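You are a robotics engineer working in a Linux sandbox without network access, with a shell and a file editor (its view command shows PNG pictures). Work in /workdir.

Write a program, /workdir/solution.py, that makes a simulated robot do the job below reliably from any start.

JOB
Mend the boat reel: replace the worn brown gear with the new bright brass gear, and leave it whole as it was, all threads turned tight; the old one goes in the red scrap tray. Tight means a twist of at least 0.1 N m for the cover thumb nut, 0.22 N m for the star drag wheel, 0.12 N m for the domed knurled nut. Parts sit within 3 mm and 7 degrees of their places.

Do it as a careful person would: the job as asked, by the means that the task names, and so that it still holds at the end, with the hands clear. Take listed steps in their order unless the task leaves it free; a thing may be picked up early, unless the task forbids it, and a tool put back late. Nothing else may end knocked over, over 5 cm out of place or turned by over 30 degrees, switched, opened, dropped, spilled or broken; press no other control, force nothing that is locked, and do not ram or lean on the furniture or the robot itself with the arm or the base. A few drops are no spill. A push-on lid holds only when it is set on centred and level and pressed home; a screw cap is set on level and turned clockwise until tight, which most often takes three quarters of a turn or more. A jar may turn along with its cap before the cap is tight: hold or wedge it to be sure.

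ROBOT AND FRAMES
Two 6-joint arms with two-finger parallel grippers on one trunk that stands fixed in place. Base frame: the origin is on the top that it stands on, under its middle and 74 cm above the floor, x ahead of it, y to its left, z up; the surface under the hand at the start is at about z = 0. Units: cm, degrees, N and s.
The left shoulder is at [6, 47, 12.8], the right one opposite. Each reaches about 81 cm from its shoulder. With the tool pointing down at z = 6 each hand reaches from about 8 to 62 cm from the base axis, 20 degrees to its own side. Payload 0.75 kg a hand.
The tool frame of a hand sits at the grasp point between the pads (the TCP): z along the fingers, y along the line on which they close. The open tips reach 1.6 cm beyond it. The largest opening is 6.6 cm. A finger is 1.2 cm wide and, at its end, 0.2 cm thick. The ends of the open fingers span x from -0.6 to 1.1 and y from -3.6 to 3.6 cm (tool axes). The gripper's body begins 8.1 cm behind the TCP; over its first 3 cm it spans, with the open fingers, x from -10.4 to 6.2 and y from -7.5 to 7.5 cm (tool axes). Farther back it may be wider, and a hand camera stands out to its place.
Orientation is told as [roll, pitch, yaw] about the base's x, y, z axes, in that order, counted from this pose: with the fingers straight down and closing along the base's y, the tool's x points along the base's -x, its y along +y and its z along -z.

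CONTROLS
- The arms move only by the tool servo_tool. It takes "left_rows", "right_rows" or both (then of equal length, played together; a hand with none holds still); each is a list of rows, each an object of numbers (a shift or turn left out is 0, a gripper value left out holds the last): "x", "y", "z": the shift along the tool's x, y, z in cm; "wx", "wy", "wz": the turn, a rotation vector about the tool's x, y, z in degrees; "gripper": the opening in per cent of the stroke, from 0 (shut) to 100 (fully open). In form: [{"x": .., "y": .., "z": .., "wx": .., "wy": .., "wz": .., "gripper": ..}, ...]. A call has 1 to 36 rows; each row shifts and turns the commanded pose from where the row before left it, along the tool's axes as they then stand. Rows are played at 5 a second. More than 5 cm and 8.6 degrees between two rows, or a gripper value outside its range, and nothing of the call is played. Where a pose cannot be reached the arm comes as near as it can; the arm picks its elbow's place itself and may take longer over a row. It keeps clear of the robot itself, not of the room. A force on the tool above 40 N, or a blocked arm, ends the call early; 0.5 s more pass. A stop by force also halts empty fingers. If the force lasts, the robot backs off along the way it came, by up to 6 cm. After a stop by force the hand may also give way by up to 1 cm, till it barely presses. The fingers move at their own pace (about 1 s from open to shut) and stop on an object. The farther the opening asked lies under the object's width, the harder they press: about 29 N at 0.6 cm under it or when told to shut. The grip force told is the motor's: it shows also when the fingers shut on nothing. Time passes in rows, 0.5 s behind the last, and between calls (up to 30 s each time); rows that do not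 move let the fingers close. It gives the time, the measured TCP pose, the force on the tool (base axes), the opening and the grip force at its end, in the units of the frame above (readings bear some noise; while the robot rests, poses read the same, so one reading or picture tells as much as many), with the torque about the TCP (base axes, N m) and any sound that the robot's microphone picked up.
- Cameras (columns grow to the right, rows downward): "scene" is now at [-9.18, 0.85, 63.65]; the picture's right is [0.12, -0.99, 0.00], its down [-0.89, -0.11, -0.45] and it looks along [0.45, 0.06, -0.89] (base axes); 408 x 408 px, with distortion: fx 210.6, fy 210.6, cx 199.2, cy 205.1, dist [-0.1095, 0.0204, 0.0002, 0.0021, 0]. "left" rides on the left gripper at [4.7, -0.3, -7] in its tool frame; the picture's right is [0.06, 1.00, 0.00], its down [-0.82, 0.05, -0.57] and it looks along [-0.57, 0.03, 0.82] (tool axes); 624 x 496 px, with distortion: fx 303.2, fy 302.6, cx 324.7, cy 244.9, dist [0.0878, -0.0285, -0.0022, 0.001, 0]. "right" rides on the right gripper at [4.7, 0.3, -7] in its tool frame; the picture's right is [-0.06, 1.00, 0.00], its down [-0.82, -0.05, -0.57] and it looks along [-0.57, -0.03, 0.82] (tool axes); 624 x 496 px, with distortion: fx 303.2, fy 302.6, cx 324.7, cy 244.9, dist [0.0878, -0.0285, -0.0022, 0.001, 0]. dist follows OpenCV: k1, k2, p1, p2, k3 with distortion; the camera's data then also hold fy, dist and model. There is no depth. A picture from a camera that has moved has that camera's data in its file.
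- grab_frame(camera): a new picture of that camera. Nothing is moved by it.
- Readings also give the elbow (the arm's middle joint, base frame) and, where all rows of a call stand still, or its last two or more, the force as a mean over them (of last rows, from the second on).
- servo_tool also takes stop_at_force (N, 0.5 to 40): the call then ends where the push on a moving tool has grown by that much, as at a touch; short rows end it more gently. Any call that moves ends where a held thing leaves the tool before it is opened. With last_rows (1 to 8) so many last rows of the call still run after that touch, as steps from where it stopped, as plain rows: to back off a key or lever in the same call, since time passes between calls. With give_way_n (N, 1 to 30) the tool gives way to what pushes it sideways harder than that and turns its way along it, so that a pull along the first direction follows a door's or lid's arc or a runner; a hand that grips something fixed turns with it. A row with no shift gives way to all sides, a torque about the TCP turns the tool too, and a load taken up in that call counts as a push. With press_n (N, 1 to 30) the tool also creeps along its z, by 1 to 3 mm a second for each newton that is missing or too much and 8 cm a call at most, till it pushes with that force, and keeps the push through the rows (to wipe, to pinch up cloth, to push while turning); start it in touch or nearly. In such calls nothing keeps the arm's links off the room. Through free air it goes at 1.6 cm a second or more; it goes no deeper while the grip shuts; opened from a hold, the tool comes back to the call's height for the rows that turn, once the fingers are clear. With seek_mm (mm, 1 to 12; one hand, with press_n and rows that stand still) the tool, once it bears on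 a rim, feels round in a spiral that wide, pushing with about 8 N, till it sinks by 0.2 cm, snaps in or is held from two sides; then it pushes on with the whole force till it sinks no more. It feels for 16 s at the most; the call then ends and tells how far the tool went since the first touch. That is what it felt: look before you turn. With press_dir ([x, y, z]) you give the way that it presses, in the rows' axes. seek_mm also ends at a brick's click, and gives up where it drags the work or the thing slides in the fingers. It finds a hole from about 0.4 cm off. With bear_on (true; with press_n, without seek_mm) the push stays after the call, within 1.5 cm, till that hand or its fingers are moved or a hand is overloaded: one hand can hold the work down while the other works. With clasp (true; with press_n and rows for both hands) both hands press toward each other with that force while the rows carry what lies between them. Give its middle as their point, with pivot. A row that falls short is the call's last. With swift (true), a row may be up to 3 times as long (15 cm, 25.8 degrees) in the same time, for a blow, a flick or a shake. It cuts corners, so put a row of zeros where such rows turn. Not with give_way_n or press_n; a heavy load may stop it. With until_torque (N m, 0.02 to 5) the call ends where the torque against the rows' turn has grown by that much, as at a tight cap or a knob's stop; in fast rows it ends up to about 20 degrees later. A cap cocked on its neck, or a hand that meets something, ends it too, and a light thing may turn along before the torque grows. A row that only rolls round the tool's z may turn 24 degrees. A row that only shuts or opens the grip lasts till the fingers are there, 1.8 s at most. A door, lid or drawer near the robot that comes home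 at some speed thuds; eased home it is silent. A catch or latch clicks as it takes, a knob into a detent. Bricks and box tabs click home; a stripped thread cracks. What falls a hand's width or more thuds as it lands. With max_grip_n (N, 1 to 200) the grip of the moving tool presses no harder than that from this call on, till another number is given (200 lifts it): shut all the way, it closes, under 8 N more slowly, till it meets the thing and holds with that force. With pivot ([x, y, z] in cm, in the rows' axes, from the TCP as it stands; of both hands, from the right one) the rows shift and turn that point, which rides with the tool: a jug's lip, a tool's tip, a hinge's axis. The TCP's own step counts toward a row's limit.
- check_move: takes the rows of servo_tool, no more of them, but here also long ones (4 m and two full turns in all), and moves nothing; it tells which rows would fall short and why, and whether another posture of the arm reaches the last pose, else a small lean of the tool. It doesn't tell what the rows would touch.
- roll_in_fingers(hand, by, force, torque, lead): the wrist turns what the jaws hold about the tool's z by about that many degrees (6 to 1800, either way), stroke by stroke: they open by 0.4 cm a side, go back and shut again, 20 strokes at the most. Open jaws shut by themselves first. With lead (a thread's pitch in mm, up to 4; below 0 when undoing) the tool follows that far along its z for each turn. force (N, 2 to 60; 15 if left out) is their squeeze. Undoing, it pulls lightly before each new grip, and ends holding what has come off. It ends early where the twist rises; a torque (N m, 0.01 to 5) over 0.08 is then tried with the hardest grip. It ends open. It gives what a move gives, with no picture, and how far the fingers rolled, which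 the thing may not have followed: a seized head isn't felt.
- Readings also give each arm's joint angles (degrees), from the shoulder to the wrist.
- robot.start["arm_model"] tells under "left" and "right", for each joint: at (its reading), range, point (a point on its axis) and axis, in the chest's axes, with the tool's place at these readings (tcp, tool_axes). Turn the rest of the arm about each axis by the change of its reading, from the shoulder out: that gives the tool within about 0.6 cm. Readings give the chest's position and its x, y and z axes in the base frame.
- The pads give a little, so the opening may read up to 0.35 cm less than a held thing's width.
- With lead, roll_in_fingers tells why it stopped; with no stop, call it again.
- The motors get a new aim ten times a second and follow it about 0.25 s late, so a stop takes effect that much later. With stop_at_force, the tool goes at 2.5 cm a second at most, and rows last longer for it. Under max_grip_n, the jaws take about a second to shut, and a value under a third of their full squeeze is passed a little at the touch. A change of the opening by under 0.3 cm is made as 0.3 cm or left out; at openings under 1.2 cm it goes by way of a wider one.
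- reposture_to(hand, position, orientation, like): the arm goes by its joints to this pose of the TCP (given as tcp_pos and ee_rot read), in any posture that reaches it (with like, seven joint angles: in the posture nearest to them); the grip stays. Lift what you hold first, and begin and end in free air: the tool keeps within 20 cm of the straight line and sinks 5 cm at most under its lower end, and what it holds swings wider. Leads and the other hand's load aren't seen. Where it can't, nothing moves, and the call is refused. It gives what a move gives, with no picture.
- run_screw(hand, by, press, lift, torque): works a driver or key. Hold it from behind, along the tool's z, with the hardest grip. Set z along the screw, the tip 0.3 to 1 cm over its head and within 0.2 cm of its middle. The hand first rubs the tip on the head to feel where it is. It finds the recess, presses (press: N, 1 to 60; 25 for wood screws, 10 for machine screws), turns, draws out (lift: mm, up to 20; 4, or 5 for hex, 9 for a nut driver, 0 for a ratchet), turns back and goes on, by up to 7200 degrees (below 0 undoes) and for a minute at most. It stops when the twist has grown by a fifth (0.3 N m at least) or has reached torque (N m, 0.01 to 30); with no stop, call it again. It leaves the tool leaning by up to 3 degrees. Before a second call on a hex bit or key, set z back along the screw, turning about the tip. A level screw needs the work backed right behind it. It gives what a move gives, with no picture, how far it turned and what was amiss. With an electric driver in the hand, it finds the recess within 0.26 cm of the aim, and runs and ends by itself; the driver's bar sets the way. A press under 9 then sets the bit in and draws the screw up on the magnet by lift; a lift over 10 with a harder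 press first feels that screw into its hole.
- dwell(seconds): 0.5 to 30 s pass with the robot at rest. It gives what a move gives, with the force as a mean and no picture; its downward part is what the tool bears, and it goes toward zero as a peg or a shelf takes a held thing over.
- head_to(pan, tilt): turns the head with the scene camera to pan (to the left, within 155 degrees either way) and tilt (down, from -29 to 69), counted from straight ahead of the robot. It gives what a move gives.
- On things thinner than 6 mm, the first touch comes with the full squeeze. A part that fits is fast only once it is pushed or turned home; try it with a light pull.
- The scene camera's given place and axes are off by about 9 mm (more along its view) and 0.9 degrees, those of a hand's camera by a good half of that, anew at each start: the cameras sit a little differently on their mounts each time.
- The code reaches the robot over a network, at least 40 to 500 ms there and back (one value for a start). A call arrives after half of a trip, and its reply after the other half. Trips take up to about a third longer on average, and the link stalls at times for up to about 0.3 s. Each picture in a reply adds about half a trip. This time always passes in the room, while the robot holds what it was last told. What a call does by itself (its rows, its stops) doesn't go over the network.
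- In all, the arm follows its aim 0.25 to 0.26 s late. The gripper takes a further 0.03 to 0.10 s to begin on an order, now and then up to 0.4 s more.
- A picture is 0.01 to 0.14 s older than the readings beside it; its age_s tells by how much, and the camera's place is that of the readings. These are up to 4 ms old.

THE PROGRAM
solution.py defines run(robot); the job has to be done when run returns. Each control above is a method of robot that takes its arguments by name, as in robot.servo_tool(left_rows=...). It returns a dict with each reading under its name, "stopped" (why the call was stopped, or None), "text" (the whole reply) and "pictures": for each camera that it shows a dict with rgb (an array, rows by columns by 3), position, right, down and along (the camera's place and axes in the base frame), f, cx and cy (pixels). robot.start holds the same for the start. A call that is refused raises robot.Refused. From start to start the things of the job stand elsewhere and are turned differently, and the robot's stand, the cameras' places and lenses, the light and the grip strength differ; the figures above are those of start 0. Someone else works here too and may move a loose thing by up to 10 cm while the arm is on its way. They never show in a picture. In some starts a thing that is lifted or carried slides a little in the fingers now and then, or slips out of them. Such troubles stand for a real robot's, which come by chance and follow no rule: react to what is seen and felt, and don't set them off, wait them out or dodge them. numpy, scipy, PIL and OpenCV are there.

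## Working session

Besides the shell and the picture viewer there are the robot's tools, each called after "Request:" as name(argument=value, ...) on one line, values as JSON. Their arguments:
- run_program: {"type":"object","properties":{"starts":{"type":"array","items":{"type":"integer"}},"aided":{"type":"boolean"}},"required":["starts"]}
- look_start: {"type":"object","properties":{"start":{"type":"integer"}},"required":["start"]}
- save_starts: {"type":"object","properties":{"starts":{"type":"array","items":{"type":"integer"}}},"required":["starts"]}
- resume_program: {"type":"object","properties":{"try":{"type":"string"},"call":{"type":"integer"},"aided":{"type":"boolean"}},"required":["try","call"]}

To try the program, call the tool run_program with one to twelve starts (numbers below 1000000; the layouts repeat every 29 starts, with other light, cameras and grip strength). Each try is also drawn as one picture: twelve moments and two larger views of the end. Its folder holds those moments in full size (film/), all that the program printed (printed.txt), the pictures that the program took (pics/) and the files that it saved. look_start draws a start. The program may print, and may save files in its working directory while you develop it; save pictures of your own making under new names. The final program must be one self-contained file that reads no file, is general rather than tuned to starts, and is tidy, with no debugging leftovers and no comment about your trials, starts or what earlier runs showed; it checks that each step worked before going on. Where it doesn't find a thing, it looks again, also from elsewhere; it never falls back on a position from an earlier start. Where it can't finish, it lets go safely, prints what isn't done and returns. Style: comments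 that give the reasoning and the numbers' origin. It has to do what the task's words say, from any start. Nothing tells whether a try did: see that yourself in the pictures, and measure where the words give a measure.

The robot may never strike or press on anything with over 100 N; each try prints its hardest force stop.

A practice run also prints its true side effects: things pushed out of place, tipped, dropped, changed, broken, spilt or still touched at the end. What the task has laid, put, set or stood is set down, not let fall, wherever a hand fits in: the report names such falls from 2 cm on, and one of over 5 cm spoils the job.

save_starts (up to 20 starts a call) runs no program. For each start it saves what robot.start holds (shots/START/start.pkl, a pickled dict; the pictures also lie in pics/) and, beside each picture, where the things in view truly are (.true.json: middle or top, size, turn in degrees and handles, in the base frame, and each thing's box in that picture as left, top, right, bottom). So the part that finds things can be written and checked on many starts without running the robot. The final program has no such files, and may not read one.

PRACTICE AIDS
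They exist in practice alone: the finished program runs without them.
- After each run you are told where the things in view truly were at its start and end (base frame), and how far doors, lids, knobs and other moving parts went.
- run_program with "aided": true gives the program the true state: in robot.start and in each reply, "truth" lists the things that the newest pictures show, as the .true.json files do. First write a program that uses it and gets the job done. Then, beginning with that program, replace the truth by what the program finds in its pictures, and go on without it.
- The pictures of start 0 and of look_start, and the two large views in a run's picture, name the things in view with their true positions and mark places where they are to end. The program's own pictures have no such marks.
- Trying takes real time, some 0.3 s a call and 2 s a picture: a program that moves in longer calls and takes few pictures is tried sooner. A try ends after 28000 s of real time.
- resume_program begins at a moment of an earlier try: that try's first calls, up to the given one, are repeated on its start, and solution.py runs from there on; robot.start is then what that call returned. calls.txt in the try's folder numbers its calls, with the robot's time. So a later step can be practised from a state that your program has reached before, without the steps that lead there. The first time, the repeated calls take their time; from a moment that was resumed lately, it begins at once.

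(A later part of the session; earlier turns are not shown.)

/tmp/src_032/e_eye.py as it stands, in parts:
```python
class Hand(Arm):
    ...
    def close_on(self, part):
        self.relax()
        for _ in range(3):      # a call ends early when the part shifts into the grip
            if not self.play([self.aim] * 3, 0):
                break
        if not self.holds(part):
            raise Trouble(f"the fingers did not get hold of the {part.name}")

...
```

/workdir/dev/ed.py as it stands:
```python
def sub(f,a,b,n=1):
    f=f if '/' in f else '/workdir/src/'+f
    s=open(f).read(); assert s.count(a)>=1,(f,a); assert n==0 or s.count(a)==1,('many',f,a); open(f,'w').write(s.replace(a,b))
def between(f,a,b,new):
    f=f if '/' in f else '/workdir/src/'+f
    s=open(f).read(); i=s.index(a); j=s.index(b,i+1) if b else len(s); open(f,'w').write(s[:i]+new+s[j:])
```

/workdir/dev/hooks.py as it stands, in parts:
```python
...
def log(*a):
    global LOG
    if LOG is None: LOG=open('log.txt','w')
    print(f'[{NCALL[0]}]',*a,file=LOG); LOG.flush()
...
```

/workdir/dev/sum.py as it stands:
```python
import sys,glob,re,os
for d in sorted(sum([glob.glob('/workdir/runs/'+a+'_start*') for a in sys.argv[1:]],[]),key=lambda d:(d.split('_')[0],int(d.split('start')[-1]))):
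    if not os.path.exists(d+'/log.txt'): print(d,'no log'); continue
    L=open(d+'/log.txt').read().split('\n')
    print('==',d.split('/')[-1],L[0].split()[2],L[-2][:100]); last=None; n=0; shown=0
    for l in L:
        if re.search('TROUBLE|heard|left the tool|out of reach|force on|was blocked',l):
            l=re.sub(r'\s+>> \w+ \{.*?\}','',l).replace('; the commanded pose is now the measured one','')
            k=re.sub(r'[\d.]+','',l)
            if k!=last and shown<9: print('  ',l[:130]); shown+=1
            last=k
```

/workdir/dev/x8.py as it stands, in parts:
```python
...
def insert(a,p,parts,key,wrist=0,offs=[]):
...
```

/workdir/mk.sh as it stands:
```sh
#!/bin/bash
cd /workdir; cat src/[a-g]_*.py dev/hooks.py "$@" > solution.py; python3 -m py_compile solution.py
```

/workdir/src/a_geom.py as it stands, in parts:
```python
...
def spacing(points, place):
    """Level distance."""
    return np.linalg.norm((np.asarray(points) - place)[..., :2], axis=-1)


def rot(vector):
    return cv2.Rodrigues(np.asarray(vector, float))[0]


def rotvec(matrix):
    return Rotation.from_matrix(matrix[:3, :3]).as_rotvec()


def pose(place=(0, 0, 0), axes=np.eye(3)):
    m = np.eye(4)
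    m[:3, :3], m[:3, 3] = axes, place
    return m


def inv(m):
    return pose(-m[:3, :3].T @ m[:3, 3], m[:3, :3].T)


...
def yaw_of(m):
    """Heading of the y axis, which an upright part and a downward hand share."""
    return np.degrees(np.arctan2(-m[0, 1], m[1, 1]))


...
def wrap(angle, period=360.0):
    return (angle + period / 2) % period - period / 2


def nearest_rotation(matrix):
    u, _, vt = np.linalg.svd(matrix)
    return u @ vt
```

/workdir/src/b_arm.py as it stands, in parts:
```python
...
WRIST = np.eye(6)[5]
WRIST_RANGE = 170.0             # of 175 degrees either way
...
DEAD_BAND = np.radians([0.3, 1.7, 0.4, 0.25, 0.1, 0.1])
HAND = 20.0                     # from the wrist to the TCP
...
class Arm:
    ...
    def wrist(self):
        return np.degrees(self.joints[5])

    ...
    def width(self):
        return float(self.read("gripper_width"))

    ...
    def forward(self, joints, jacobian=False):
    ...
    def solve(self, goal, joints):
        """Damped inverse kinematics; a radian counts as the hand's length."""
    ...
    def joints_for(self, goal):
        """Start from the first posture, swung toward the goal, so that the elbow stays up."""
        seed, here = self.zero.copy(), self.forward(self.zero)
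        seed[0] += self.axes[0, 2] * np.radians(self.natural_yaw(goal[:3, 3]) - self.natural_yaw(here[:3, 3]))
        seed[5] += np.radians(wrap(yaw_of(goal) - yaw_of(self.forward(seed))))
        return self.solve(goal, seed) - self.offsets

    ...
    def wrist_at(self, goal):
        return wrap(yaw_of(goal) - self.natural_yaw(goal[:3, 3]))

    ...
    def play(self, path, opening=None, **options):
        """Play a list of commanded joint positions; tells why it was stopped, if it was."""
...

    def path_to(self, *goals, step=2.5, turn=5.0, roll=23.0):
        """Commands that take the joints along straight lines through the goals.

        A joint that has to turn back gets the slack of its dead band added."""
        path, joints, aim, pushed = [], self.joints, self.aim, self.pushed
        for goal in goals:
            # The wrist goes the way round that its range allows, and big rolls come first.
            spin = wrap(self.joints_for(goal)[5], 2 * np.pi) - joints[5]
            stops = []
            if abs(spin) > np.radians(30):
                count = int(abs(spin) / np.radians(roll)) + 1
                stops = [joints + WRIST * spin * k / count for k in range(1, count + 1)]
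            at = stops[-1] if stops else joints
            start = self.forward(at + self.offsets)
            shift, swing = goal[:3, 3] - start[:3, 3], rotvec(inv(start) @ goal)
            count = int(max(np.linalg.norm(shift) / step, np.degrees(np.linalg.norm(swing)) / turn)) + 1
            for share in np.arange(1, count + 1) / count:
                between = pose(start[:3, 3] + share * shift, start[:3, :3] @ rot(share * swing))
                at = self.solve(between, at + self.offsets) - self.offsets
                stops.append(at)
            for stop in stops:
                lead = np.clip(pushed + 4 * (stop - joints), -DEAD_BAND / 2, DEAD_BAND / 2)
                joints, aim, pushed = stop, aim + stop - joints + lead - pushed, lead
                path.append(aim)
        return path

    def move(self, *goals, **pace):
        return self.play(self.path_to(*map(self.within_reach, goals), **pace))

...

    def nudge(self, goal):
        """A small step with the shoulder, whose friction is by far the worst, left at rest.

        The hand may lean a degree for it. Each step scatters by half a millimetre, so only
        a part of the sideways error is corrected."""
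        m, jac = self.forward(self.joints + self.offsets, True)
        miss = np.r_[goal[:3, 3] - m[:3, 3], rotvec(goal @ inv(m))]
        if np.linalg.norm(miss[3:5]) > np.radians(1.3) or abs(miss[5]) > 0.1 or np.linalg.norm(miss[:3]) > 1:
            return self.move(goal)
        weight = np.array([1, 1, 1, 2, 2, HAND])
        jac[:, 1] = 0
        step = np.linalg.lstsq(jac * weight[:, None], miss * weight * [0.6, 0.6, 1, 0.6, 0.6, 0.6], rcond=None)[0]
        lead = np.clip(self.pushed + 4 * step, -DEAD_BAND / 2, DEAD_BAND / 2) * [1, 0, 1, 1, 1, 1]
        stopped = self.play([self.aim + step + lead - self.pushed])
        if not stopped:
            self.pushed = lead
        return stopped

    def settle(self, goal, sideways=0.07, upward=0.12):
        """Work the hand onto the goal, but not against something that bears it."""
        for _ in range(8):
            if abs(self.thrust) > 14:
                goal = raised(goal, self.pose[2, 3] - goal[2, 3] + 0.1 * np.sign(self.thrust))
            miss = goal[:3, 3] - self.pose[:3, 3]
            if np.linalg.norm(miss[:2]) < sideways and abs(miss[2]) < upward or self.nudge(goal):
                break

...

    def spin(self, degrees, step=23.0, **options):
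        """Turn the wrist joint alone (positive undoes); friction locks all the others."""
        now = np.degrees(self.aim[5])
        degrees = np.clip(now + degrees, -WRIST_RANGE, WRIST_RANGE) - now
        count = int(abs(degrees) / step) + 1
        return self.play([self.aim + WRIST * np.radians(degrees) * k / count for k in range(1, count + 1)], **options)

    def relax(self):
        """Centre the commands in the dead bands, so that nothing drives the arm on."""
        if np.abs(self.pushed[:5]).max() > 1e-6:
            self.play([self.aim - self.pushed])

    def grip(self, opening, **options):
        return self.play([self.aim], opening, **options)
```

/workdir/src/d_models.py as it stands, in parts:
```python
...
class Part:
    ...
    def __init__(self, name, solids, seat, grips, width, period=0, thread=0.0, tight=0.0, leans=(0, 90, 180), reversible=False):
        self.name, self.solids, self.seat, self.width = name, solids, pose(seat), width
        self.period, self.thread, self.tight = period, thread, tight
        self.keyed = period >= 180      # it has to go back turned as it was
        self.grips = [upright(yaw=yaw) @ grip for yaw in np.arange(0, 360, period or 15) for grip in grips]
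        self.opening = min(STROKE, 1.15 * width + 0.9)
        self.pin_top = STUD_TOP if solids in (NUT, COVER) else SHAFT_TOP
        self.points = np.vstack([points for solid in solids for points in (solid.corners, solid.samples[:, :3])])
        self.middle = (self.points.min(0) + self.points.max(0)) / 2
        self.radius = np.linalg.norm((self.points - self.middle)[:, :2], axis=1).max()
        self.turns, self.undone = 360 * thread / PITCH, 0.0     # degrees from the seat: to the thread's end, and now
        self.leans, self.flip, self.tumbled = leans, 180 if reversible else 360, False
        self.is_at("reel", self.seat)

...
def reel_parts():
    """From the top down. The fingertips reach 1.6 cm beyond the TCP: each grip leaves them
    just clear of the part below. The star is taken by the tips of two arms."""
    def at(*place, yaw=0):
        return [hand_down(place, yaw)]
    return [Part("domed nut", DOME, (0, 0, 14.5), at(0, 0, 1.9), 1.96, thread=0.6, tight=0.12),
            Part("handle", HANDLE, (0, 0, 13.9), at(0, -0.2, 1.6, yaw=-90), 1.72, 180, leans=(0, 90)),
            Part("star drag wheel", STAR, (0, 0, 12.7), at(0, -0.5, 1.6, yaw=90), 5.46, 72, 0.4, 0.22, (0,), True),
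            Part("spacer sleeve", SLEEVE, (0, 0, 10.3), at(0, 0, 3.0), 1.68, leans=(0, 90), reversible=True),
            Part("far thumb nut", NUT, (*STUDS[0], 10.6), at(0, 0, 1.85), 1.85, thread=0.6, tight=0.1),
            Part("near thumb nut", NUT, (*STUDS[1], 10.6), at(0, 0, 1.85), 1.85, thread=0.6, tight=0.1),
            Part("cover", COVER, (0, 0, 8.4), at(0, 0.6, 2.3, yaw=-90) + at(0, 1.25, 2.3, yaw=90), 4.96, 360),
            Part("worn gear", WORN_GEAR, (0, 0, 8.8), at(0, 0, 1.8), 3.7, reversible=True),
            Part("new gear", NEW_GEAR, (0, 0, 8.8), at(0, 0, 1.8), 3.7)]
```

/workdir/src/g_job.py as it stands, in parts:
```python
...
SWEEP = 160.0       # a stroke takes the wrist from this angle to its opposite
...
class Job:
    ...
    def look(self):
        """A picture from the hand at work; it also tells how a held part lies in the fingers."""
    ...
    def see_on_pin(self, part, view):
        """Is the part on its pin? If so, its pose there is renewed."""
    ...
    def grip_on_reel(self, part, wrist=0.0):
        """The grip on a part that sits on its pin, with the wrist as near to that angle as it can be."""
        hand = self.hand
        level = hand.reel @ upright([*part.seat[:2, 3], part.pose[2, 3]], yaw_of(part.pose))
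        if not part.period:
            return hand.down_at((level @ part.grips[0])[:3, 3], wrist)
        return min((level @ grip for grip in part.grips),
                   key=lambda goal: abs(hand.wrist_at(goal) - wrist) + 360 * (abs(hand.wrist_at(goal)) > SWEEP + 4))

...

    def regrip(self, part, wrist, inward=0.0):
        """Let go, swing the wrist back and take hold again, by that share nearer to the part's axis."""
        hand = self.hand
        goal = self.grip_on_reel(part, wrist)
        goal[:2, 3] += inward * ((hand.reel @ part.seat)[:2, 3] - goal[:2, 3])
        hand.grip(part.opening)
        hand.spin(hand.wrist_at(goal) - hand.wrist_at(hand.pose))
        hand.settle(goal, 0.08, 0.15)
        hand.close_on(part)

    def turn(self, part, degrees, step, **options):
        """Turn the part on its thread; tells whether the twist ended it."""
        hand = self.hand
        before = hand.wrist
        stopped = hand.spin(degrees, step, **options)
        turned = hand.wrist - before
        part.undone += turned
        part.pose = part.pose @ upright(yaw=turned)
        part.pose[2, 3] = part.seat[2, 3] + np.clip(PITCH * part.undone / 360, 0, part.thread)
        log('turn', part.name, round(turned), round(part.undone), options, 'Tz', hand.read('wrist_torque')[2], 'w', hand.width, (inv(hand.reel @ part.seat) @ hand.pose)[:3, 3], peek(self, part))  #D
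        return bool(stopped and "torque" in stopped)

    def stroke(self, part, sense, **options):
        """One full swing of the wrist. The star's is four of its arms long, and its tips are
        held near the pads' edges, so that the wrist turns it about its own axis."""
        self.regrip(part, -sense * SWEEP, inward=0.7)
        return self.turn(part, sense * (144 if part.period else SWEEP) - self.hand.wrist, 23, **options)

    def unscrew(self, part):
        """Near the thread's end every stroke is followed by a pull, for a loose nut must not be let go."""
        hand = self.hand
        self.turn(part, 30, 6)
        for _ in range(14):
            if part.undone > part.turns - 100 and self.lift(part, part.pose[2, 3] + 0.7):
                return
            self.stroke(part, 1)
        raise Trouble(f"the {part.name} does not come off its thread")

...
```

```bash
cd /workdir; grep -n "star" runs/039_start14/log.txt | cut -c1-190 | head -40; cat dev/r2.py
```

```text
37:[132] STEP remove star drag wheel
39:[135] onpin p0135 star drag wheel 0.83 [-0.    0.01  0.01  0.18  0.19 -0.09] TRUE [27.0, -10.5, 13.2] y-90 t0
40:[149] turn star drag wheel 29 29 {} Tz -0.14 w 5.45 [-0.49  0.3   1.7 ] 
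41:[156] turn star drag wheel 305 334 {} Tz -0.07 w 5.34 [ 0.08 -0.15  1.53] 
42:[161] TROUBLE the fingers did not get hold of the star drag wheel
44:[166] onpin p0166 star drag wheel 0.84 [ 0.01  0.    0.03  0.17  0.26 23.64] TRUE [26.8, -10.4, 13.2] y-138 t0
45:[182] turn star drag wheel 29 364 {} Tz -0.12 w 5.48 [-0.45  0.02  1.73] 
46:[190] turn star drag wheel 281 645 {} Tz -0.06 w 5.48 [0.23 0.1  1.75] 
47:[196] turn star drag wheel 288 933 {} Tz -0.07 w 5.48 [0.21 0.08 1.86] 
48:[200] turn star drag wheel 288 1221 {} Tz -0.06 w 5.48 [0.16 0.07 1.91] 
49:[204] turn star drag wheel 288 1508 {} Tz 0.01 w 5.48 [0.14 0.1  2.02] 
50:[207] lift star drag wheel True 5.48 [ -4.7 -10.4  -3.8]
51:[213] lift star drag wheel True 5.48 [ -5.7 -10.7  -5.2]
52:[213] spot star drag wheel [16.  4.  0.] 1.3
54:[216] inhand p0216 star drag wheel 0.84 [ 0.03 -0.02 -0.09 -0.11 -0.28  2.15]
55:[227] laid star drag wheel [ 16.1    3.99  -0.09   0.03  -0.08 -41.36]
56:[228] onbench p0228 star drag wheel 0.53 [15.94  3.9   0.35] lean 0 TRUE [16.1, 3.8, 0.5] y156 t0
265:[986] STEP mount star drag wheel
267:[990] onbench p0990 star drag wheel 0.65 [15.97  3.92  0.38] lean 0 TRUE [16.1, 3.8, 0.5] y156 t0
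269:[993] onbench p0993 star drag wheel 0.56 [15.95  3.87  0.4 ] lean 0 TRUE [16.1, 3.8, 0.5] y156 t0
272:[1010] picked star drag wheel 5.45 [ 0.06 -0.02 -0.1  -0.38 -0.7   0.11] skew -1
273:[1013] inhand p1013 star drag wheel 0.85 [-0.    0.06 -0.01  0.73 -0.08 -0.17]
275:[1017] inhand p1017 star drag wheel 0.84 [-0.    0.01 -0.01  0.22 -0.14 -0.21]
277:[1018] over star drag wheel [-0.03  0.06  3.27]
278:[1031] lowered star drag wheel [ 0.    0.04  0.32  0.14 -0.11  0.13] [ 4.5  7.6 10.5] 
279:[1041] turn star drag wheel -242 1198 {'until_torque': 0.08} Tz 0.0 w 5.48 [-0.07  0.07  1.91] 
280:[1051] turn star drag wheel -287 911 {'until_torque': 0.08} Tz 0.05 w 5.48 [-0.07  0.11  1.88] 
282:[1055] turn star drag wheel -210 701 {'until_torque': 0.08} Tz -0.13 w 4.41 [ 0.28 -0.61  1.87] 
283:[1062] TROUBLE the fingers did not get hold of the star drag wheel
285:[1067] onpin p1067 star drag wheel 0.9 [ 0.    0.01  0.17  0.11  0.26 16.94] TRUE [27.1, -10.5, 13.4] y-73 t0
286:[1086] TROUBLE the fingers did not get hold of the star drag wheel
288:[1091] onpin p1091 star drag wheel 0.83 [  0.01   0.01   0.17  -0.19   0.81 -32.83] TRUE [27.1, -10.5, 13.4] y-51 t0
289:[1115] TROUBLE the fingers did not get hold of the star drag wheel
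291:[1120] onpin p1120 star drag wheel 0.89 [ 0.    0.    0.19  0.1  -0.06 -8.42] TRUE [27.2, -10.1, 13.4] y45 t0
292:[1138] TROUBLE the fingers did not get hold of the star drag wheel
294:[1143] onpin p1143 star drag wheel 0.93 [ 0.    0.01  0.18 -0.19 -0.1  13.04] TRUE [27.1, -10.1, 13.4] y67 t0
295:[1164] TROUBLE the fingers did not get hold of the star drag wheel
297:[1169] onpin p1169 star drag wheel 0.81 [  0.01   0.01   0.22  -0.2    0.65 -31.89] TRUE [27.0, -10.1, 13.4] y94 t0
299:[1188] turn star drag wheel -220 481 {'until_torque': 0.08} Tz -0.07 w 4.41 [ 0.21 -0.71  1.81] 
300:[1194] TROUBLE the fingers did not get hold of the star drag wheel
exec(open('/workdir/dev/lib.py').read())
R=pickle.load(open('/workdir/runs/'+sys.argv[1]+'/rec.pkl','rb'))
p=None
for r in R:
    if int(sys.argv[2])<=r['n']<=int(sys.argv[3]):
        if p is None: p=r['m'][:3,3].copy(); print('from',p)
        print(r['n'],len(r['path']),r['m'][:3,3]-p,'tilt',np.degrees(r['m'][:2,2]).round(1),'lead',(r['J']@(r['path'][-1]-r['q']))[:3]*100,'wr %.0f'%np.degrees(r['q'][5]),'F',r['w'][:3].round(),'P %.0f'%(r['tau'][2]/r['J'][2,2]),'w',r['width'],(r['stopped'] or '')[30:60])
```

```bash
cd /workdir && grep "star" runs/039_start16/log.txt | cut -c1-170 | head -50
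```

```text
[123] STEP remove star drag wheel
[126] onpin p0126 star drag wheel 0.88 [-0.   -0.01 -0.04 -0.01 -0.22 -0.11] TRUE [27.0, 4.5, 13.2] y-90 t0
[139] turn star drag wheel 30 30 {} Tz -0.12 w 5.47 [0.06 0.52 1.55] 
[148] turn star drag wheel 247 277 {} Tz 0.0 w 5.43 [-0.15 -0.04  1.67] 
[154] TROUBLE the fingers did not get hold of the star drag wheel
[159] onpin p0159 star drag wheel 0.92 [ -0.01  -0.     0.02  -0.14  -0.06 -32.08] TRUE [26.8, 4.8, 13.2] y166 t0
[170] turn star drag wheel 29 306 {} Tz -0.1 w 5.47 [0.34 0.49 1.61] 
[177] turn star drag wheel 279 585 {} Tz -0.06 w 5.47 [-0.05 -0.02  1.66] 
[181] turn star drag wheel 288 873 {} Tz -0.03 w 5.47 [-0.11 -0.06  1.76] 
[185] turn star drag wheel 287 1160 {} Tz -0.01 w 5.47 [-0.14 -0.02  1.8 ] 
[192] turn star drag wheel 166 1326 {} Tz 0.0 w 4.45 [0.62 0.27 1.94] 
[200] turn star drag wheel 170 1496 {} Tz 0.04 w 4.45 [0.49 0.52 2.  ] 
[203] lift star drag wheel False 4.45 [0.2 1.6 0.3]
[211] TROUBLE the fingers did not get hold of the star drag wheel
[216] onpin p0216 star drag wheel 0.91 [-0.02 -0.    0.32 -0.29  0.26 11.18] TRUE [26.8, 4.9, 13.5] y137 t0
[230] turn star drag wheel 29 1525 {} Tz -0.19 w 5.47 [0.51 0.31 1.88] 
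[233] lift star drag wheel False 5.47 [ 2.5 -3.9  6.3]
[244] turn star drag wheel 236 1761 {} Tz 0.03 w 5.47 [-0.15 -0.08  1.84] 
[247] lift star drag wheel True 5.47 [-1.6  3.5 -7.7]
[251] lift star drag wheel True 5.47 [-3.3  7.4 -7.4]
[251] spot star drag wheel [ 7.5 12.5  0. ] 1.3
[254] inhand p0254 star drag wheel 0.87 [-0.12 -0.07 -0.21 -0.17  0.58 -3.14]
[265] laid star drag wheel [  7.56  12.2    0.09  -0.26   1.41 170.74]
[266] onbench p0266 star drag wheel 0.67 [ 7.59 12.28  0.38] lean 0 TRUE [8.1, 11.7, 0.5] y-64 t0
[988] STEP mount star drag wheel
[992] onbench p0992 star drag wheel 0.57 [ 7.63 12.29  0.46] lean 0 TRUE [8.1, 11.7, 0.5] y-64 t0
[995] onbench p0995 star drag wheel 0.62 [ 7.62 12.3   0.5 ] lean 0 TRUE [8.1, 11.7, 0.5] y-64 t0
[1007] picked star drag wheel 5.47 [ 0.04 -0.02 -0.05  0.32 -0.28 -0.2 ] skew 0
[1010] inhand p1010 star drag wheel 0.9 [ 0.01 -0.02 -0.03  0.09  0.39 -0.11]
[1013] over star drag wheel [0.01 0.01 3.2 ]
[1025] lowered star drag wheel [  0.03  -0.03   0.4   -1.51   1.5  144.12] [  7.9 -12.4   5.8] 
[1033] TROUBLE the fingers did not get hold of the star drag wheel
[1038] onpin p1038 star drag wheel 0.91 [  0.01  -0.     0.36  -0.06   0.44 -36.4 ] TRUE [27.1, 4.5, 13.6] y-54 t0
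[1057] turn star drag wheel -263 1177 {'until_torque': 0.08} Tz 0.09 w 5.47 [ 0.17 -0.07  1.82] 
[1064] turn star drag wheel -217 960 {'until_torque': 0.08} Tz -0.05 w 4.45 [-0.69  0.15  2.12] 
[1074] TROUBLE the fingers did not get hold of the star drag wheel
[1079] onpin p1079 star drag wheel 0.89 [ 0.   -0.01  0.3   0.17  0.34 21.67] TRUE [27.1, 4.5, 13.5] y-68 t0
[1096] TROUBLE the fingers did not get hold of the star drag wheel
[1101] onpin p1101 star drag wheel 0.87 [  0.01  -0.01   0.29   0.14   0.47 -24.74] TRUE [27.2, 4.5, 13.5] y-43 t0
[1121] TROUBLE the fingers did not get hold of the star drag wheel
[1126] onpin p1126 star drag wheel 0.9 [ 0.01 -0.01  0.3   0.19  0.27  4.14] TRUE [27.2, 4.6, 13.5] y-14 t0
[1144] TROUBLE the fingers did not get hold of the star drag wheel
[1149] onpin p1149 star drag wheel 0.92 [ 0.   -0.01  0.34  0.14  0.44 32.82] TRUE [27.0, 4.9, 13.5] y87 t0
[1167] TROUBLE the fingers did not get hold of the star drag wheel
[1172] onpin p1172 star drag wheel 0.87 [ 0.   -0.01  0.36  0.45  0.19 -3.62] TRUE [26.9, 4.9, 13.5] y123 t0
[1194] turn star drag wheel -295 665 {'until_torque': 0.08} Tz 0.07 w 5.47 [ 0.1  -0.03  1.8 ] 
[1200] turn star drag wheel -289 377 {'until_torque': 0.08} Tz 0.05 w 5.47 [ 0.08 -0.03  1.78] 
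[1211] turn star drag wheel -287 90 {'until_torque': 0.08} Tz 0.01 w 5.47 [ 0.1  -0.02  1.62] 
[1217] turn star drag wheel -208 -118 {'until_torque': 0.08} Tz 0.01 w 4.45 [-0.75  0.03  1.6 ] 
[1229] TROUBLE the fingers did not get hold of the star drag wheel
```

```bash
cd /workdir && cat > /tmp/e9.py <<'EOF'
import sys; sys.path.insert(0,'/workdir/dev')
from ed import *
between('b_arm.py','    def path_to(self','        for goal in goals:','''    def commands_for(self, stops):
        """A joint that has to turn back gets the slack of its dead band added."""
        path, lead = [], self.pushed
        for before, stop in zip([self.joints, *stops], stops):
            lead = np.clip(lead + 4 * (stop - before), -DEAD_BAND / 2, DEAD_BAND / 2)
            path.append(self.aim + stop - self.joints + lead - self.pushed)
        return path

    def path_to(self, *goals, step=2.5, turn=5.0, roll=23.0):
        """Commands that take the hand along straight lines through the goals."""
        stops = [self.joints]
''')
between('b_arm.py',"            spin = wrap(self.joints_for",'    def move(self','''            spin = wrap(self.joints_for(goal)[5], 2 * np.pi) - stops[-1][5]
            if abs(spin) > np.radians(30):
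                stops += [stops[-1] + WRIST * spin * share for share in shares(np.degrees(spin) / roll)]
            start = self.forward(stops[-1] + self.offsets)
            shift, swing = goal[:3, 3] - start[:3, 3], rotvec(inv(start) @ goal)
            for share in shares(max(np.linalg.norm(shift) / step, np.degrees(np.linalg.norm(swing)) / turn)):
                between = pose(start[:3, 3] + share * shift, start[:3, :3] @ rot(share * swing))
                stops.append(self.solve(between, stops[-1] + self.offsets) - self.offsets)
        return self.commands_for(stops[1:])

''')
sub('a_geom.py','''def nearest_rotation(''','''def shares(steps):
    """Even fractions up to 1, in more than that many steps."""
    return np.linspace(0, 1, int(abs(steps)) + 2)[1:]


def nearest_rotation(''')
between('b_arm.py','    def nudge(self','        lead = np.clip(self.pushed + 4','''    def small_step(self, shift, swing=(0, 0, 0)):
        """The shoulder, whose friction is by far the worst, is left at rest; the hand may lean a degree for it."""
        jac, weight = self.forward(self.joints + self.offsets, True)[1] * [1, 0, 1, 1, 1, 1], np.array([1, 1, 1, 2, 2, HAND])
        return np.linalg.lstsq(jac * weight[:, None], np.r_[shift, swing] * weight, rcond=None)[0]

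    def nudge(self, goal):
        """Each small step scatters by half a millimetre, so only a part of the sideways error is corrected."""
        shift, swing = goal[:3, 3] - self.pose[:3, 3], rotvec(goal @ inv(self.pose))
        if np.linalg.norm(swing[:2]) > np.radians(1.3) or abs(swing[2]) > 0.1 or np.linalg.norm(shift) > 1:
            return self.move(goal)
        step = self.small_step(shift * [0.6, 0.6, 1], swing * [0.6, 0.6, 1])
''')
sub('b_arm.py','''            if np.linalg.norm(miss[:2]) < sideways and abs(miss[2]) < upward or self.nudge(goal):''','''            turned = abs(wrap(yaw_of(goal) - yaw_of(self.pose))) > 1.5
            if np.linalg.norm(miss[:2]) < sideways and abs(miss[2]) < upward and not turned or self.nudge(goal):''')
between('b_arm.py','    def spin(self','    def relax(self','''    def spin(self, degrees, radius, step=23.0, **options):
        """Turn the wrist (positive undoes) while friction locks the other joints. With a radius,
        these carry the TCP round an upright axis that lies so far behind it along the tool's x."""
        degrees = np.clip(self.wrist + degrees, -WRIST_RANGE, WRIST_RANGE) - self.wrist
        crank = radius * self.pose[:3, 0]
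        return self.play(self.commands_for([self.joints + WRIST * angle + self.small_step(rot([0, 0, angle]) @ crank - crank)
                                            for angle in np.radians(degrees) * shares(degrees / step)]), **options)

''')
sub('d_models.py','at(0, -0.5, 1.6, yaw=90)','at(0, -0.45, 1.6, yaw=90)')
sub('d_models.py','''        self.opening = min(''','''        self.crank = spacing(grips[0][:3, 3], 0)
        self.opening = min(''')
sub('d_models.py','The star is taken by the tips of two arms."""','''The star is taken by the tips of two arms; the line between
    them passes its axis by 0.6 cm, which is half a pad's width."""''')
between('g_job.py','    def regrip(self','    def turn(self','''    def regrip(self, part, wrist):
        """Let go, swing the wrist back and take hold again. The star's tips have to be met within
        a few degrees, so it is looked at each time."""
        hand = self.hand
        hand.grip(part.opening)
        hand.spin(hand.wrist_at(self.grip_on_reel(part, wrist)) - hand.wrist_at(hand.pose), part.crank)
        if part.period:
            self.see_on_pin(part, self.look())
        hand.settle(self.grip_on_reel(part, hand.wrist_at(hand.pose)), 0.08, 0.15)
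        hand.close_on(part)

''')
sub('g_job.py','hand.spin(degrees, step, **options)','hand.spin(degrees, part.crank, step, **options)')
between('g_job.py','        """One full swing of the wrist.','        return self.turn(part, sense','''        """One full swing of the wrist; the star's is four of its arms long."""
        self.regrip(part, -sense * SWEEP)
''')
sub('g_job.py','''        return min((level @ grip for grip in part.grips),
                   key=lambda goal: abs(hand.wrist_at(goal) - wrist) + 360 * (abs(hand.wrist_at(goal)) > SWEEP + 4))''','''        return min((level @ grip for grip in part.grips),
                   key=lambda goal: abs(hand.wrist_at(goal) - wrist) + 360 * (abs(hand.wrist_at(goal)) > WRIST_RANGE))''')
between('g_job.py','        """One full swing of the wrist;','    def unscrew(self','''        """One full swing of the wrist. The nearest grip on the star may lie half a period farther out."""
        self.regrip(part, -sense * (SWEEP - part.period / 2))
        return self.turn(part, sense * SWEEP - self.hand.wrist, 23, **options)

''')
EOF
python3 /tmp/e9.py; cat dev/main_short.py; sed -n '/def spin/,/def relax/p' src/b_arm.py; ./mk.sh dev/main_short.py
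```

```text
LAST=99
def run(robot):
    robot=Spy(robot)
    if 'STATE_BYTES' in globals(): S=pickle.loads(STATE_BYTES); job=load_job(robot,S); k0=S['k']
    else: job=Job(robot); job.find_reel(); k0=0
    try:
        for k,(step,part) in [x for x in enumerate(job.plan()) if x[0] in (0,1,2,13) and x[0]>=k0]:
            save_job(job,k); log('STEP',step.__name__,part.name); job.do(step,part)
        save_job(job,k+1); job.stand_aside(job.hand); log('DONE'); print('DONE')
    except Trouble as t: log('GAVE UP',t); print('GAVE UP',t)
    finally: dump()
    def spin(self, degrees, radius, step=23.0, **options):
        """Turn the wrist (positive undoes) while friction locks the other joints. With a radius,
        these carry the TCP round an upright axis that lies so far behind it along the tool's x."""
        degrees = np.clip(self.wrist + degrees, -WRIST_RANGE, WRIST_RANGE) - self.wrist
        crank = radius * self.pose[:3, 0]
        return self.play(self.commands_for([self.joints + WRIST * angle + self.small_step(rot([0, 0, angle]) @ crank - crank)
                                            for angle in np.radians(degrees) * shares(degrees / step)]), **options)

    def relax(self):
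```

Request:
run_program(starts=[14,16,21], aided=true)

```text
start 14: the program crashed; ended at 394 s after 330 calls; force stops 0; side effects: none; picture: runs/040_start14/film.png
truly, at the start (base frame, cm): bright brass gear middle [33.6, -16.8, 1.2], turned -46.0 degrees; gear case cover middle [27.0, -9.0, 9.9], turned -90.0 degrees; white spacer sleeve middle [27.0, -10.3, 11.5], turned -90.0 degrees; twin knob handle middle [27.0, -10.3, 15.6], turned -90.0 degrees; cover thumb nut middle [29.1, -6.2, 11.3], turned -90.0 degrees; cover thumb nut middle [24.9, -6.2, 11.3], turned -90.0 degrees; star drag wheel middle [27.0, -10.5, 13.2], turned -90.0 degrees; domed knurled nut middle [27.0, -10.3, 15.3], turned -90.0 degrees; red scrap tray top [26.3, 8.0, 0.4], turned -90.0 degrees; surf reel rotor middle [35.6, 40.5, 3.7], turned -90.0 degrees; pinion bearing middle [24.8, 42.8, 1.6], turned -90.0 degrees; yellow parts board middle [31.2, -31.0, 0.9], turned -90.0 degrees; roller clutch middle [24.8, 36.2, 1.6], turned -90.0 degrees; white parts board middle [32.2, 35.0, 0.8], turned -90.0 degrees; surf reel spool middle [35.8, 28.8, 3.0], turned -90.0 degrees; clutch hood middle [25.3, 28.5, 1.7], turned -90.0 degrees
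truly, at the end (base frame, cm): bright brass gear middle [33.6, -16.8, 1.2], turned -46.0 degrees; gear case cover middle [27.0, -9.0, 9.9], turned -90.0 degrees; twin knob handle middle [12.5, -13.7, 1.7], turned -101.0 degrees; cover thumb nut middle [29.1, -6.2, 11.3], turned -90.0 degrees; cover thumb nut middle [24.9, -6.2, 11.3], turned -90.0 degrees; star drag wheel middle [26.8, -10.4, 13.2], turned -151.0 degrees; domed knurled nut middle [15.8, -22.3, 0.8], turned -98.0 degrees; red scrap tray top [26.3, 8.0, 0.4], turned -90.0 degrees; red scrap tray middle [26.3, 8.0, 1.1], turned -90.0 degrees; yellow parts board middle [31.2, -31.0, 0.9], turned -90.0 degrees; surf reel rotor middle [35.6, 40.5, 3.7], turned -90.0 degrees; pinion bearing middle [24.8, 42.8, 1.6], turned -90.0 degrees; roller clutch middle [24.8, 36.2, 1.6], turned -90.0 degrees; surf reel spool middle [35.8, 28.8, 3.0], turned -90.0 degrees; white parts board middle [32.2, 35.0, 0.8], turned -90.0 degrees; clutch hood middle [25.3, 28.5, 1.7], turned -90.0 degrees
Traceback (most recent call last):
  File "solution.py", line 1782, in run
    save_job(job,k); log('STEP',step.__name__,part.name); job.do(step,part)
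                                                          ~~~~~~^^^^^^^^^^^
  File "solution.py", line 1686, in do
    return step(part)
  File "solution.py", line 1626, in remove
    self.take_off(part)
    ~~~~~~~~~~~~~^^^^^^
  File "solution.py", line 1547, in take_off
    self.unscrew(part)
    ~~~~~~~~~~~~^^^^^^
  File "solution.py", line 1528, in unscrew
    self.stroke(part, 1)
    ~~~~~~~~~~~^^^^^^^^^
  File "solution.py", line 1518, in stroke
    self.regrip(part, -sense * (SWEEP - part.period / 2))
    ~~~~~~~~~~~^^^^^^^^^^^^^^^^^^^^^^^^^^^^^^^^^^^^^^^^^^
  File "solution.py", line 1498, in regrip
    hand.spin(hand.wrist_at(self.grip_on_reel(part, wrist)) - hand.wrist_at(hand.pose), part.crank)
    ~~~~~~~~~^^^^^^^^^^^^^^^^^^^^^^^^^^^^^^^^^^^^^^^^^^^^^^^^^^^^^^^^^^^^^^^^^^^^^^^^^^^^^^^^^^^^^^
  File "solution.py", line 361, in spin
    return self.play(self.commands_for([self.joints + WRIST * angle + self.small_step(rot([0, 0, angle]) @ crank - crank)
           ~~~~~~~~~^^^^^^^^^^^^^^^^^^^^^^^^^^^^^^^^^^^^^^^^^^^^^^^^^^^^^^^^^^^^^^^^^^^^^^^^^^^^^^^^^^^^^^^^^^^^^^^^^^^^^
  File "solution.py", line 1740, in play
    q0=s.joints.copy(); a0=s.aim.copy(); r=_play(s,path,opening,**k)
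                                           ~~~~~^^^^^^^^^^^^^^^^^^^^
  File "solution.py", line 243, in play
    self.take(self.robot.servo_tool(**{f"{self.side}_rows": rows}, **options))
              ~~~~~~~~~~~~~~~~~~~~~^^^^^^^^^^^^^^^^^^^^^^^^^^^^^^^^^^^^^^^^^^
  File "solution.py", line 1720, in f
    r=getattr(s.r,n)(**k); NCALL[0]+=1
Refused: row 1 steps farther than a row can; nothing moved

start 16: the program crashed; ended at 411 s after 320 calls; force stops 0; side effects: none; picture: runs/040_start16/film.png
truly, at the start (base frame, cm): bright brass gear middle [22.3, -19.6, 1.6], turned -105.0 degrees; gear case cover middle [27.0, 6.0, 9.9], turned -90.0 degrees; twin knob handle middle [27.0, 4.7, 15.6], turned -90.0 degrees; cover thumb nut middle [29.1, 8.8, 11.3], turned -90.0 degrees; cover thumb nut middle [24.9, 8.8, 11.3], turned -90.0 degrees; star drag wheel middle [27.0, 4.5, 13.2], turned -90.0 degrees; domed knurled nut middle [27.0, 4.7, 15.3], turned -90.0 degrees; red scrap tray top [26.3, 23.0, 0.4], turned -90.0 degrees; red scrap tray middle [26.3, 23.0, 1.1], turned -90.0 degrees; leaflet middle [58.0, 6.8, 13.3], turned -97.0 degrees; surf reel spool middle [35.8, 43.8, 3.0], turned -90.0 degrees; clutch hood middle [25.3, 43.5, 1.7], turned -90.0 degrees; yellow parts board middle [26.9, -19.9, 0.9], turned -100.0 degrees
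truly, at the end (base frame, cm): bright brass gear middle [22.3, -19.6, 1.6], turned -105.0 degrees; gear case cover middle [27.0, 6.0, 9.9], turned -90.0 degrees; white spacer sleeve middle [27.0, 4.7, 11.5], turned -90.0 degrees; twin knob handle middle [13.5, 14.8, 1.7], turned -78.0 degrees; cover thumb nut middle [29.1, 8.8, 11.3], turned -90.0 degrees; cover thumb nut middle [24.9, 8.8, 11.3], turned -90.0 degrees; star drag wheel middle [26.8, 4.6, 13.2], turned -156.0 degrees; domed knurled nut middle [14.5, -4.8, 0.8], turned -165.0 degrees; red scrap tray top [26.3, 23.0, 0.4], turned -90.0 degrees; red scrap tray middle [26.3, 23.0, 1.1], turned -90.0 degrees; yellow parts board middle [26.9, -19.9, 0.9], turned -100.0 degrees; leaflet middle [58.0, 6.8, 13.3], turned -97.0 degrees; clutch hood middle [25.3, 43.5, 1.7], turned -90.0 degrees; surf reel spool middle [35.8, 43.8, 3.0], turned -90.0 degrees
Traceback (most recent call last):
  File "solution.py", line 1782, in run
    save_job(job,k); log('STEP',step.__name__,part.name); job.do(step,part)
                                                          ~~~~~~^^^^^^^^^^^
  File "solution.py", line 1686, in do
    return step(part)
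  File "solution.py", line 1626, in remove
    self.take_off(part)
    ~~~~~~~~~~~~~^^^^^^
  File "solution.py", line 1547, in take_off
    self.unscrew(part)
    ~~~~~~~~~~~~^^^^^^
  File "solution.py", line 1528, in unscrew
    self.stroke(part, 1)
    ~~~~~~~~~~~^^^^^^^^^
  File "solution.py", line 1518, in stroke
    self.regrip(part, -sense * (SWEEP - part.period / 2))
    ~~~~~~~~~~~^^^^^^^^^^^^^^^^^^^^^^^^^^^^^^^^^^^^^^^^^^
  File "solution.py", line 1498, in regrip
    hand.spin(hand.wrist_at(self.grip_on_reel(part, wrist)) - hand.wrist_at(hand.pose), part.crank)
    ~~~~~~~~~^^^^^^^^^^^^^^^^^^^^^^^^^^^^^^^^^^^^^^^^^^^^^^^^^^^^^^^^^^^^^^^^^^^^^^^^^^^^^^^^^^^^^^
  File "solution.py", line 361, in spin
    return self.play(self.commands_for([self.joints + WRIST * angle + self.small_step(rot([0, 0, angle]) @ crank - crank)
           ~~~~~~~~~^^^^^^^^^^^^^^^^^^^^^^^^^^^^^^^^^^^^^^^^^^^^^^^^^^^^^^^^^^^^^^^^^^^^^^^^^^^^^^^^^^^^^^^^^^^^^^^^^^^^^
  File "solution.py", line 1740, in play
    q0=s.joints.copy(); a0=s.aim.copy(); r=_play(s,path,opening,**k)
                                           ~~~~~^^^^^^^^^^^^^^^^^^^^
  File "solution.py", line 243, in play
    self.take(self.robot.servo_tool(**{f"{self.side}_rows": rows}, **options))
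              ~~~~~~~~~~~~~~~~~~~~~^^^^^^^^^^^^^^^^^^^^^^^^^^^^^^^^^^^^^^^^^^
  File "solution.py", line 1720, in f
    r=getattr(s.r,n)(**k); NCALL[0]+=1
Refused: row 1 steps farther than a row can; nothing moved

start 21: the program crashed; ended at 359 s after 304 calls; force stops 0; side effects: none; picture: runs/040_start21/film.png
truly, at the start (base frame, cm): bright brass gear middle [33.6, -14.4, 1.2], turned -25.0 degrees; gear case cover middle [27.0, -4.0, 9.9], turned -90.0 degrees; white spacer sleeve middle [27.0, -5.3, 11.5], turned -90.0 degrees; twin knob handle middle [27.0, -5.3, 15.6], turned -90.0 degrees; cover thumb nut middle [29.1, -1.2, 11.3], turned -90.0 degrees; cover thumb nut middle [24.9, -1.2, 11.3], turned -90.0 degrees; star drag wheel middle [27.0, -5.5, 13.2], turned -90.0 degrees; domed knurled nut middle [27.0, -5.3, 15.3], turned -90.0 degrees; red scrap tray top [26.3, 13.0, 0.4], turned -90.0 degrees; red scrap tray middle [26.3, 13.0, 1.1], turned -90.0 degrees; yellow parts board middle [33.7, -29.2, 0.9], turned -107.0 degrees; clutch hood middle [25.3, 33.5, 1.7], turned -90.0 degrees; surf reel spool middle [35.8, 33.8, 3.0], turned -90.0 degrees; leaflet middle [60.7, -8.5, 13.3], turned -89.0 degrees; roller clutch middle [24.8, 41.2, 1.6], turned -90.0 degrees; white parts board middle [32.2, 40.0, 0.8], turned -90.0 degrees
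truly, at the end (base frame, cm): bright brass gear middle [33.6, -14.4, 1.2], turned -25.0 degrees; gear case cover middle [27.0, -4.0, 9.9], turned -90.0 degrees; white spacer sleeve middle [27.0, -5.3, 11.5], turned -90.0 degrees; twin knob handle middle [13.8, -10.0, 1.7], turned -102.0 degrees; cover thumb nut middle [29.1, -1.2, 11.3], turned -90.0 degrees; cover thumb nut middle [24.9, -1.2, 11.3], turned -90.0 degrees; star drag wheel middle [26.8, -5.4, 13.2], turned -153.0 degrees; domed knurled nut middle [20.1, -21.9, 0.8], turned -172.0 degrees; red scrap tray top [26.3, 13.0, 0.4], turned -90.0 degrees; red scrap tray middle [26.3, 13.0, 1.1], turned -90.0 degrees; surf reel spool middle [35.8, 33.8, 3.0], turned -90.0 degrees; surf reel rotor middle [35.6, 45.5, 3.7], turned -90.0 degrees; roller clutch middle [24.8, 41.2, 1.6], turned -90.0 degrees; clutch hood middle [25.3, 33.5, 1.7], turned -90.0 degrees; yellow parts board middle [33.7, -29.2, 0.9], turned -107.0 degrees; pinion bearing middle [24.8, 47.8, 1.6], turned -90.0 degrees
Traceback (most recent call last):
  File "solution.py", line 1782, in run
    save_job(job,k); log('STEP',step.__name__,part.name); job.do(step,part)
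                                                          ~~~~~~^^^^^^^^^^^
  File "solution.py", line 1686, in do
    return step(part)
  File "solution.py", line 1626, in remove
    self.take_off(part)
    ~~~~~~~~~~~~~^^^^^^
  File "solution.py", line 1547, in take_off
    self.unscrew(part)
    ~~~~~~~~~~~~^^^^^^
  File "solution.py", line 1528, in unscrew
    self.stroke(part, 1)
    ~~~~~~~~~~~^^^^^^^^^
  File "solution.py", line 1518, in stroke
    self.regrip(part, -sense * (SWEEP - part.period / 2))
    ~~~~~~~~~~~^^^^^^^^^^^^^^^^^^^^^^^^^^^^^^^^^^^^^^^^^^
  File "solution.py", line 1498, in regrip
    hand.spin(hand.wrist_at(self.grip_on_reel(part, wrist)) - hand.wrist_at(hand.pose), part.crank)
    ~~~~~~~~~^^^^^^^^^^^^^^^^^^^^^^^^^^^^^^^^^^^^^^^^^^^^^^^^^^^^^^^^^^^^^^^^^^^^^^^^^^^^^^^^^^^^^^
  File "solution.py", line 361, in spin
    return self.play(self.commands_for([self.joints + WRIST * angle + self.small_step(rot([0, 0, angle]) @ crank - crank)
           ~~~~~~~~~^^^^^^^^^^^^^^^^^^^^^^^^^^^^^^^^^^^^^^^^^^^^^^^^^^^^^^^^^^^^^^^^^^^^^^^^^^^^^^^^^^^^^^^^^^^^^^^^^^^^^
  File "solution.py", line 1740, in play
    q0=s.joints.copy(); a0=s.aim.copy(); r=_play(s,path,opening,**k)
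                                           ~~~~~^^^^^^^^^^^^^^^^^^^^
  File "solution.py", line 243, in play
    self.take(self.robot.servo_tool(**{f"{self.side}_rows": rows}, **options))
              ~~~~~~~~~~~~~~~~~~~~~^^^^^^^^^^^^^^^^^^^^^^^^^^^^^^^^^^^^^^^^^^
  File "solution.py", line 1720, in f
    r=getattr(s.r,n)(**k); NCALL[0]+=1
Refused: row 1 steps farther than a row can; nothing moved
```

```bash
cd /workdir && python3 dev/sum.py 040; grep -E "(turn|onpin|lift).*star" runs/040_start16/log.txt | sed 's/star drag wheel//; s/TRUE.*\] y/y/; s/until_torque//' | cut -c1-100
```

```text
== 040_start14 right [318] TROUBLE row 1 steps farther than a row can; nothing moved
   [143] TROUBLE row 2 steps farther than a row can; nothing moved
== 040_start16 left [308] TROUBLE row 1 steps farther than a row can; nothing moved
   [147] TROUBLE row 1 steps farther than a row can; nothing moved
== 040_start21 right [292] TROUBLE row 1 steps farther than a row can; nothing moved
   [134] TROUBLE row 1 steps farther than a row can; nothing moved
[135] onpin p0135  0.85 [-0.   -0.01 -0.03 -0.06 -0.21 -0.12] y-90 t0
[146] turn  30 30 {} Tz -0.08 w 5.47 [0.01 0.5  1.51] 
[152] onpin p0152  0.93 [-0.01 -0.01 -0.02 -0.07  0.5  29.54] y-60 t0
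[163] turn  30 60 {} Tz -0.11 w 5.47 [0.34 0.29 1.51] 
[166] onpin p0166  0.91 [  0.03   0.03  -0.28   0.     0.6  -12.14] y-30 t0
[174] onpin p0174  0.85 [ -0.01  -0.01  -0.08   0.41   0.17 -12.84] y-31 t0
[187] turn  30 89 {} Tz -0.1 w 5.47 [0.13 0.47 1.56] 
[193] onpin p0193  0.82 [-0.   -0.    0.01  0.74  0.04 16.7 ] y-1 t0
[204] turn  30 119 {} Tz -0.06 w 5.47 [-0.14  0.45  1.53] 
[210] onpin p0210  0.9 [ -0.01  -0.01  -0.01   0.21   0.05 -25.23] y29 t0
[220] turn  30 149 {} Tz -0.07 w 5.47 [0.24 0.43 1.61] 
[226] onpin p0226  0.84 [-0.   -0.    0.01  0.36 -0.16  3.73] y58 t0
[242] turn  30 179 {} Tz -0.07 w 5.47 [0.02 0.49 1.62] 
[248] onpin p0248  0.89 [-0.01 -0.    0.    0.22  0.04 33.13] y87 t0
[259] turn  29 208 {} Tz -0.08 w 5.47 [0.32 0.41 1.57] 
[265] onpin p0265  0.86 [ -0.01  -0.01  -0.     0.65   0.13 -10.62] y116 t0
[275] turn  30 237 {} Tz -0.12 w 5.47 [0.1  0.45 1.47] 
[281] onpin p0281  0.9 [-0.01 -0.01  0.03  0.37  0.08 18.78] y145 t0
[290] turn  29 267 {} Tz -0.15 w 5.47 [0.44 0.31 1.57] 
[296] onpin p0296  0.84 [ -0.01  -0.01   0.04   0.31   0.04 -23.57] y175 t0
[307] turn  30 296 {} Tz -0.08 w 5.47 [0.2  0.44 1.62] 
```

```bash
cd /workdir && cat > /tmp/e10.py <<'EOF'
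import sys; sys.path.insert(0,'/workdir/dev')
from ed import *
sub('b_arm.py',"        crank = radius * self.pose[:3, 0]\n","        crank, step = radius * self.pose[:3, 0], min(step, 8) if radius else step     # only a pure roll may be faster\n")
for f in('main.py','main_short.py'): sub('/workdir/dev/'+f,"except Trouble as t: log('GAVE UP',t);","except Exception as t: import traceback; log(traceback.format_exc()); log('GAVE UP',t);")
EOF
python3 /tmp/e10.py; ./mk.sh dev/main_short.py
```

```text
(no output)
```

Request:
run_program(starts=[14,16], aided=true)

```text
start 14: the program ran to its end; ended at 559 s after 322 calls; force stops 0; side effects: none; picture: runs/041_start14/film.png
truly, at the start (base frame, cm): bright brass gear middle [33.6, -16.8, 1.2], turned -46.0 degrees; gear case cover middle [27.0, -9.0, 9.9], turned -90.0 degrees; white spacer sleeve middle [27.0, -10.3, 11.5], turned -90.0 degrees; twin knob handle middle [27.0, -10.3, 15.6], turned -90.0 degrees; cover thumb nut middle [29.1, -6.2, 11.3], turned -90.0 degrees; cover thumb nut middle [24.9, -6.2, 11.3], turned -90.0 degrees; star drag wheel middle [27.0, -10.5, 13.2], turned -90.0 degrees; domed knurled nut middle [27.0, -10.3, 15.3], turned -90.0 degrees; red scrap tray top [26.3, 8.0, 0.4], turned -90.0 degrees; surf reel rotor middle [35.6, 40.5, 3.7], turned -90.0 degrees; pinion bearing middle [24.8, 42.8, 1.6], turned -90.0 degrees; yellow parts board middle [31.2, -31.0, 0.9], turned -90.0 degrees; roller clutch middle [24.8, 36.2, 1.6], turned -90.0 degrees; white parts board middle [32.2, 35.0, 0.8], turned -90.0 degrees; surf reel spool middle [35.8, 28.8, 3.0], turned -90.0 degrees; clutch hood middle [25.3, 28.5, 1.7], turned -90.0 degrees
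truly, at the end (base frame, cm): bright brass gear middle [33.6, -16.8, 1.2], turned -46.0 degrees; gear case cover middle [27.0, -9.0, 9.9], turned -90.0 degrees; twin knob handle middle [12.5, -13.8, 1.7], turned -101.0 degrees; cover thumb nut middle [29.1, -6.2, 11.3], turned -90.0 degrees; cover thumb nut middle [24.9, -6.2, 11.3], turned -90.0 degrees; star drag wheel middle [26.8, -10.3, 13.2], turned 179.0 degrees; domed knurled nut middle [15.8, -22.4, 0.8], turned -106.0 degrees; red scrap tray top [26.3, 8.0, 0.4], turned -90.0 degrees; surf reel rotor middle [35.6, 40.5, 3.7], turned -90.0 degrees; pinion bearing middle [24.8, 42.8, 1.6], turned -90.0 degrees; roller clutch middle [24.8, 36.2, 1.6], turned -90.0 degrees; surf reel spool middle [35.8, 28.8, 3.0], turned -90.0 degrees; white parts board middle [32.2, 35.0, 0.8], turned -90.0 degrees; clutch hood middle [25.3, 28.5, 1.7], turned -90.0 degrees; yellow parts board middle [31.2, -31.0, 0.9], turned -90.0 degrees; leaflet middle [60.7, 54.0, 13.3], turned -90.0 degrees
DONE

start 16: the program ran to its end; ended at 606 s after 336 calls; force stops 0; side effects: none; picture: runs/041_start16/film.png
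truly, at the start (base frame, cm): bright brass gear middle [22.3, -19.6, 1.6], turned -105.0 degrees; gear case cover middle [27.0, 6.0, 9.9], turned -90.0 degrees; twin knob handle middle [27.0, 4.7, 15.6], turned -90.0 degrees; cover thumb nut middle [29.1, 8.8, 11.3], turned -90.0 degrees; cover thumb nut middle [24.9, 8.8, 11.3], turned -90.0 degrees; star drag wheel middle [27.0, 4.5, 13.2], turned -90.0 degrees; domed knurled nut middle [27.0, 4.7, 15.3], turned -90.0 degrees; red scrap tray top [26.3, 23.0, 0.4], turned -90.0 degrees; red scrap tray middle [26.3, 23.0, 1.1], turned -90.0 degrees; leaflet middle [58.0, 6.8, 13.3], turned -97.0 degrees; surf reel spool middle [35.8, 43.8, 3.0], turned -90.0 degrees; clutch hood middle [25.3, 43.5, 1.7], turned -90.0 degrees; yellow parts board middle [26.9, -19.9, 0.9], turned -100.0 degrees
truly, at the end (base frame, cm): bright brass gear middle [22.3, -19.6, 1.6], turned -105.0 degrees; gear case cover middle [27.0, 6.0, 9.9], turned -90.0 degrees; white spacer sleeve middle [27.0, 4.7, 11.5], turned -90.0 degrees; twin knob handle middle [13.6, 14.6, 1.7], turned -78.0 degrees; cover thumb nut middle [29.1, 8.8, 11.3], turned -90.0 degrees; cover thumb nut middle [24.9, 8.8, 11.3], turned -90.0 degrees; star drag wheel middle [27.2, 4.8, 13.2], turned 33.0 degrees; domed knurled nut middle [14.5, -4.6, 0.8], turned -164.0 degrees; red scrap tray top [26.3, 23.0, 0.4], turned -90.0 degrees; surf reel spool middle [35.8, 43.8, 3.0], turned -90.0 degrees; clutch hood middle [25.3, 43.5, 1.7], turned -90.0 degrees; roller clutch middle [24.8, 51.2, 1.6], turned -90.0 degrees; white parts board middle [32.2, 50.0, 0.8], turned -90.0 degrees; surf reel rotor middle [35.6, 55.5, 3.7], turned -90.0 degrees; pinion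 bearing middle [24.8, 57.8, 1.6], turned -90.0 degrees; red scrap tray middle [26.3, 23.0, 1.1], turned -90.0 degrees
DONE
```

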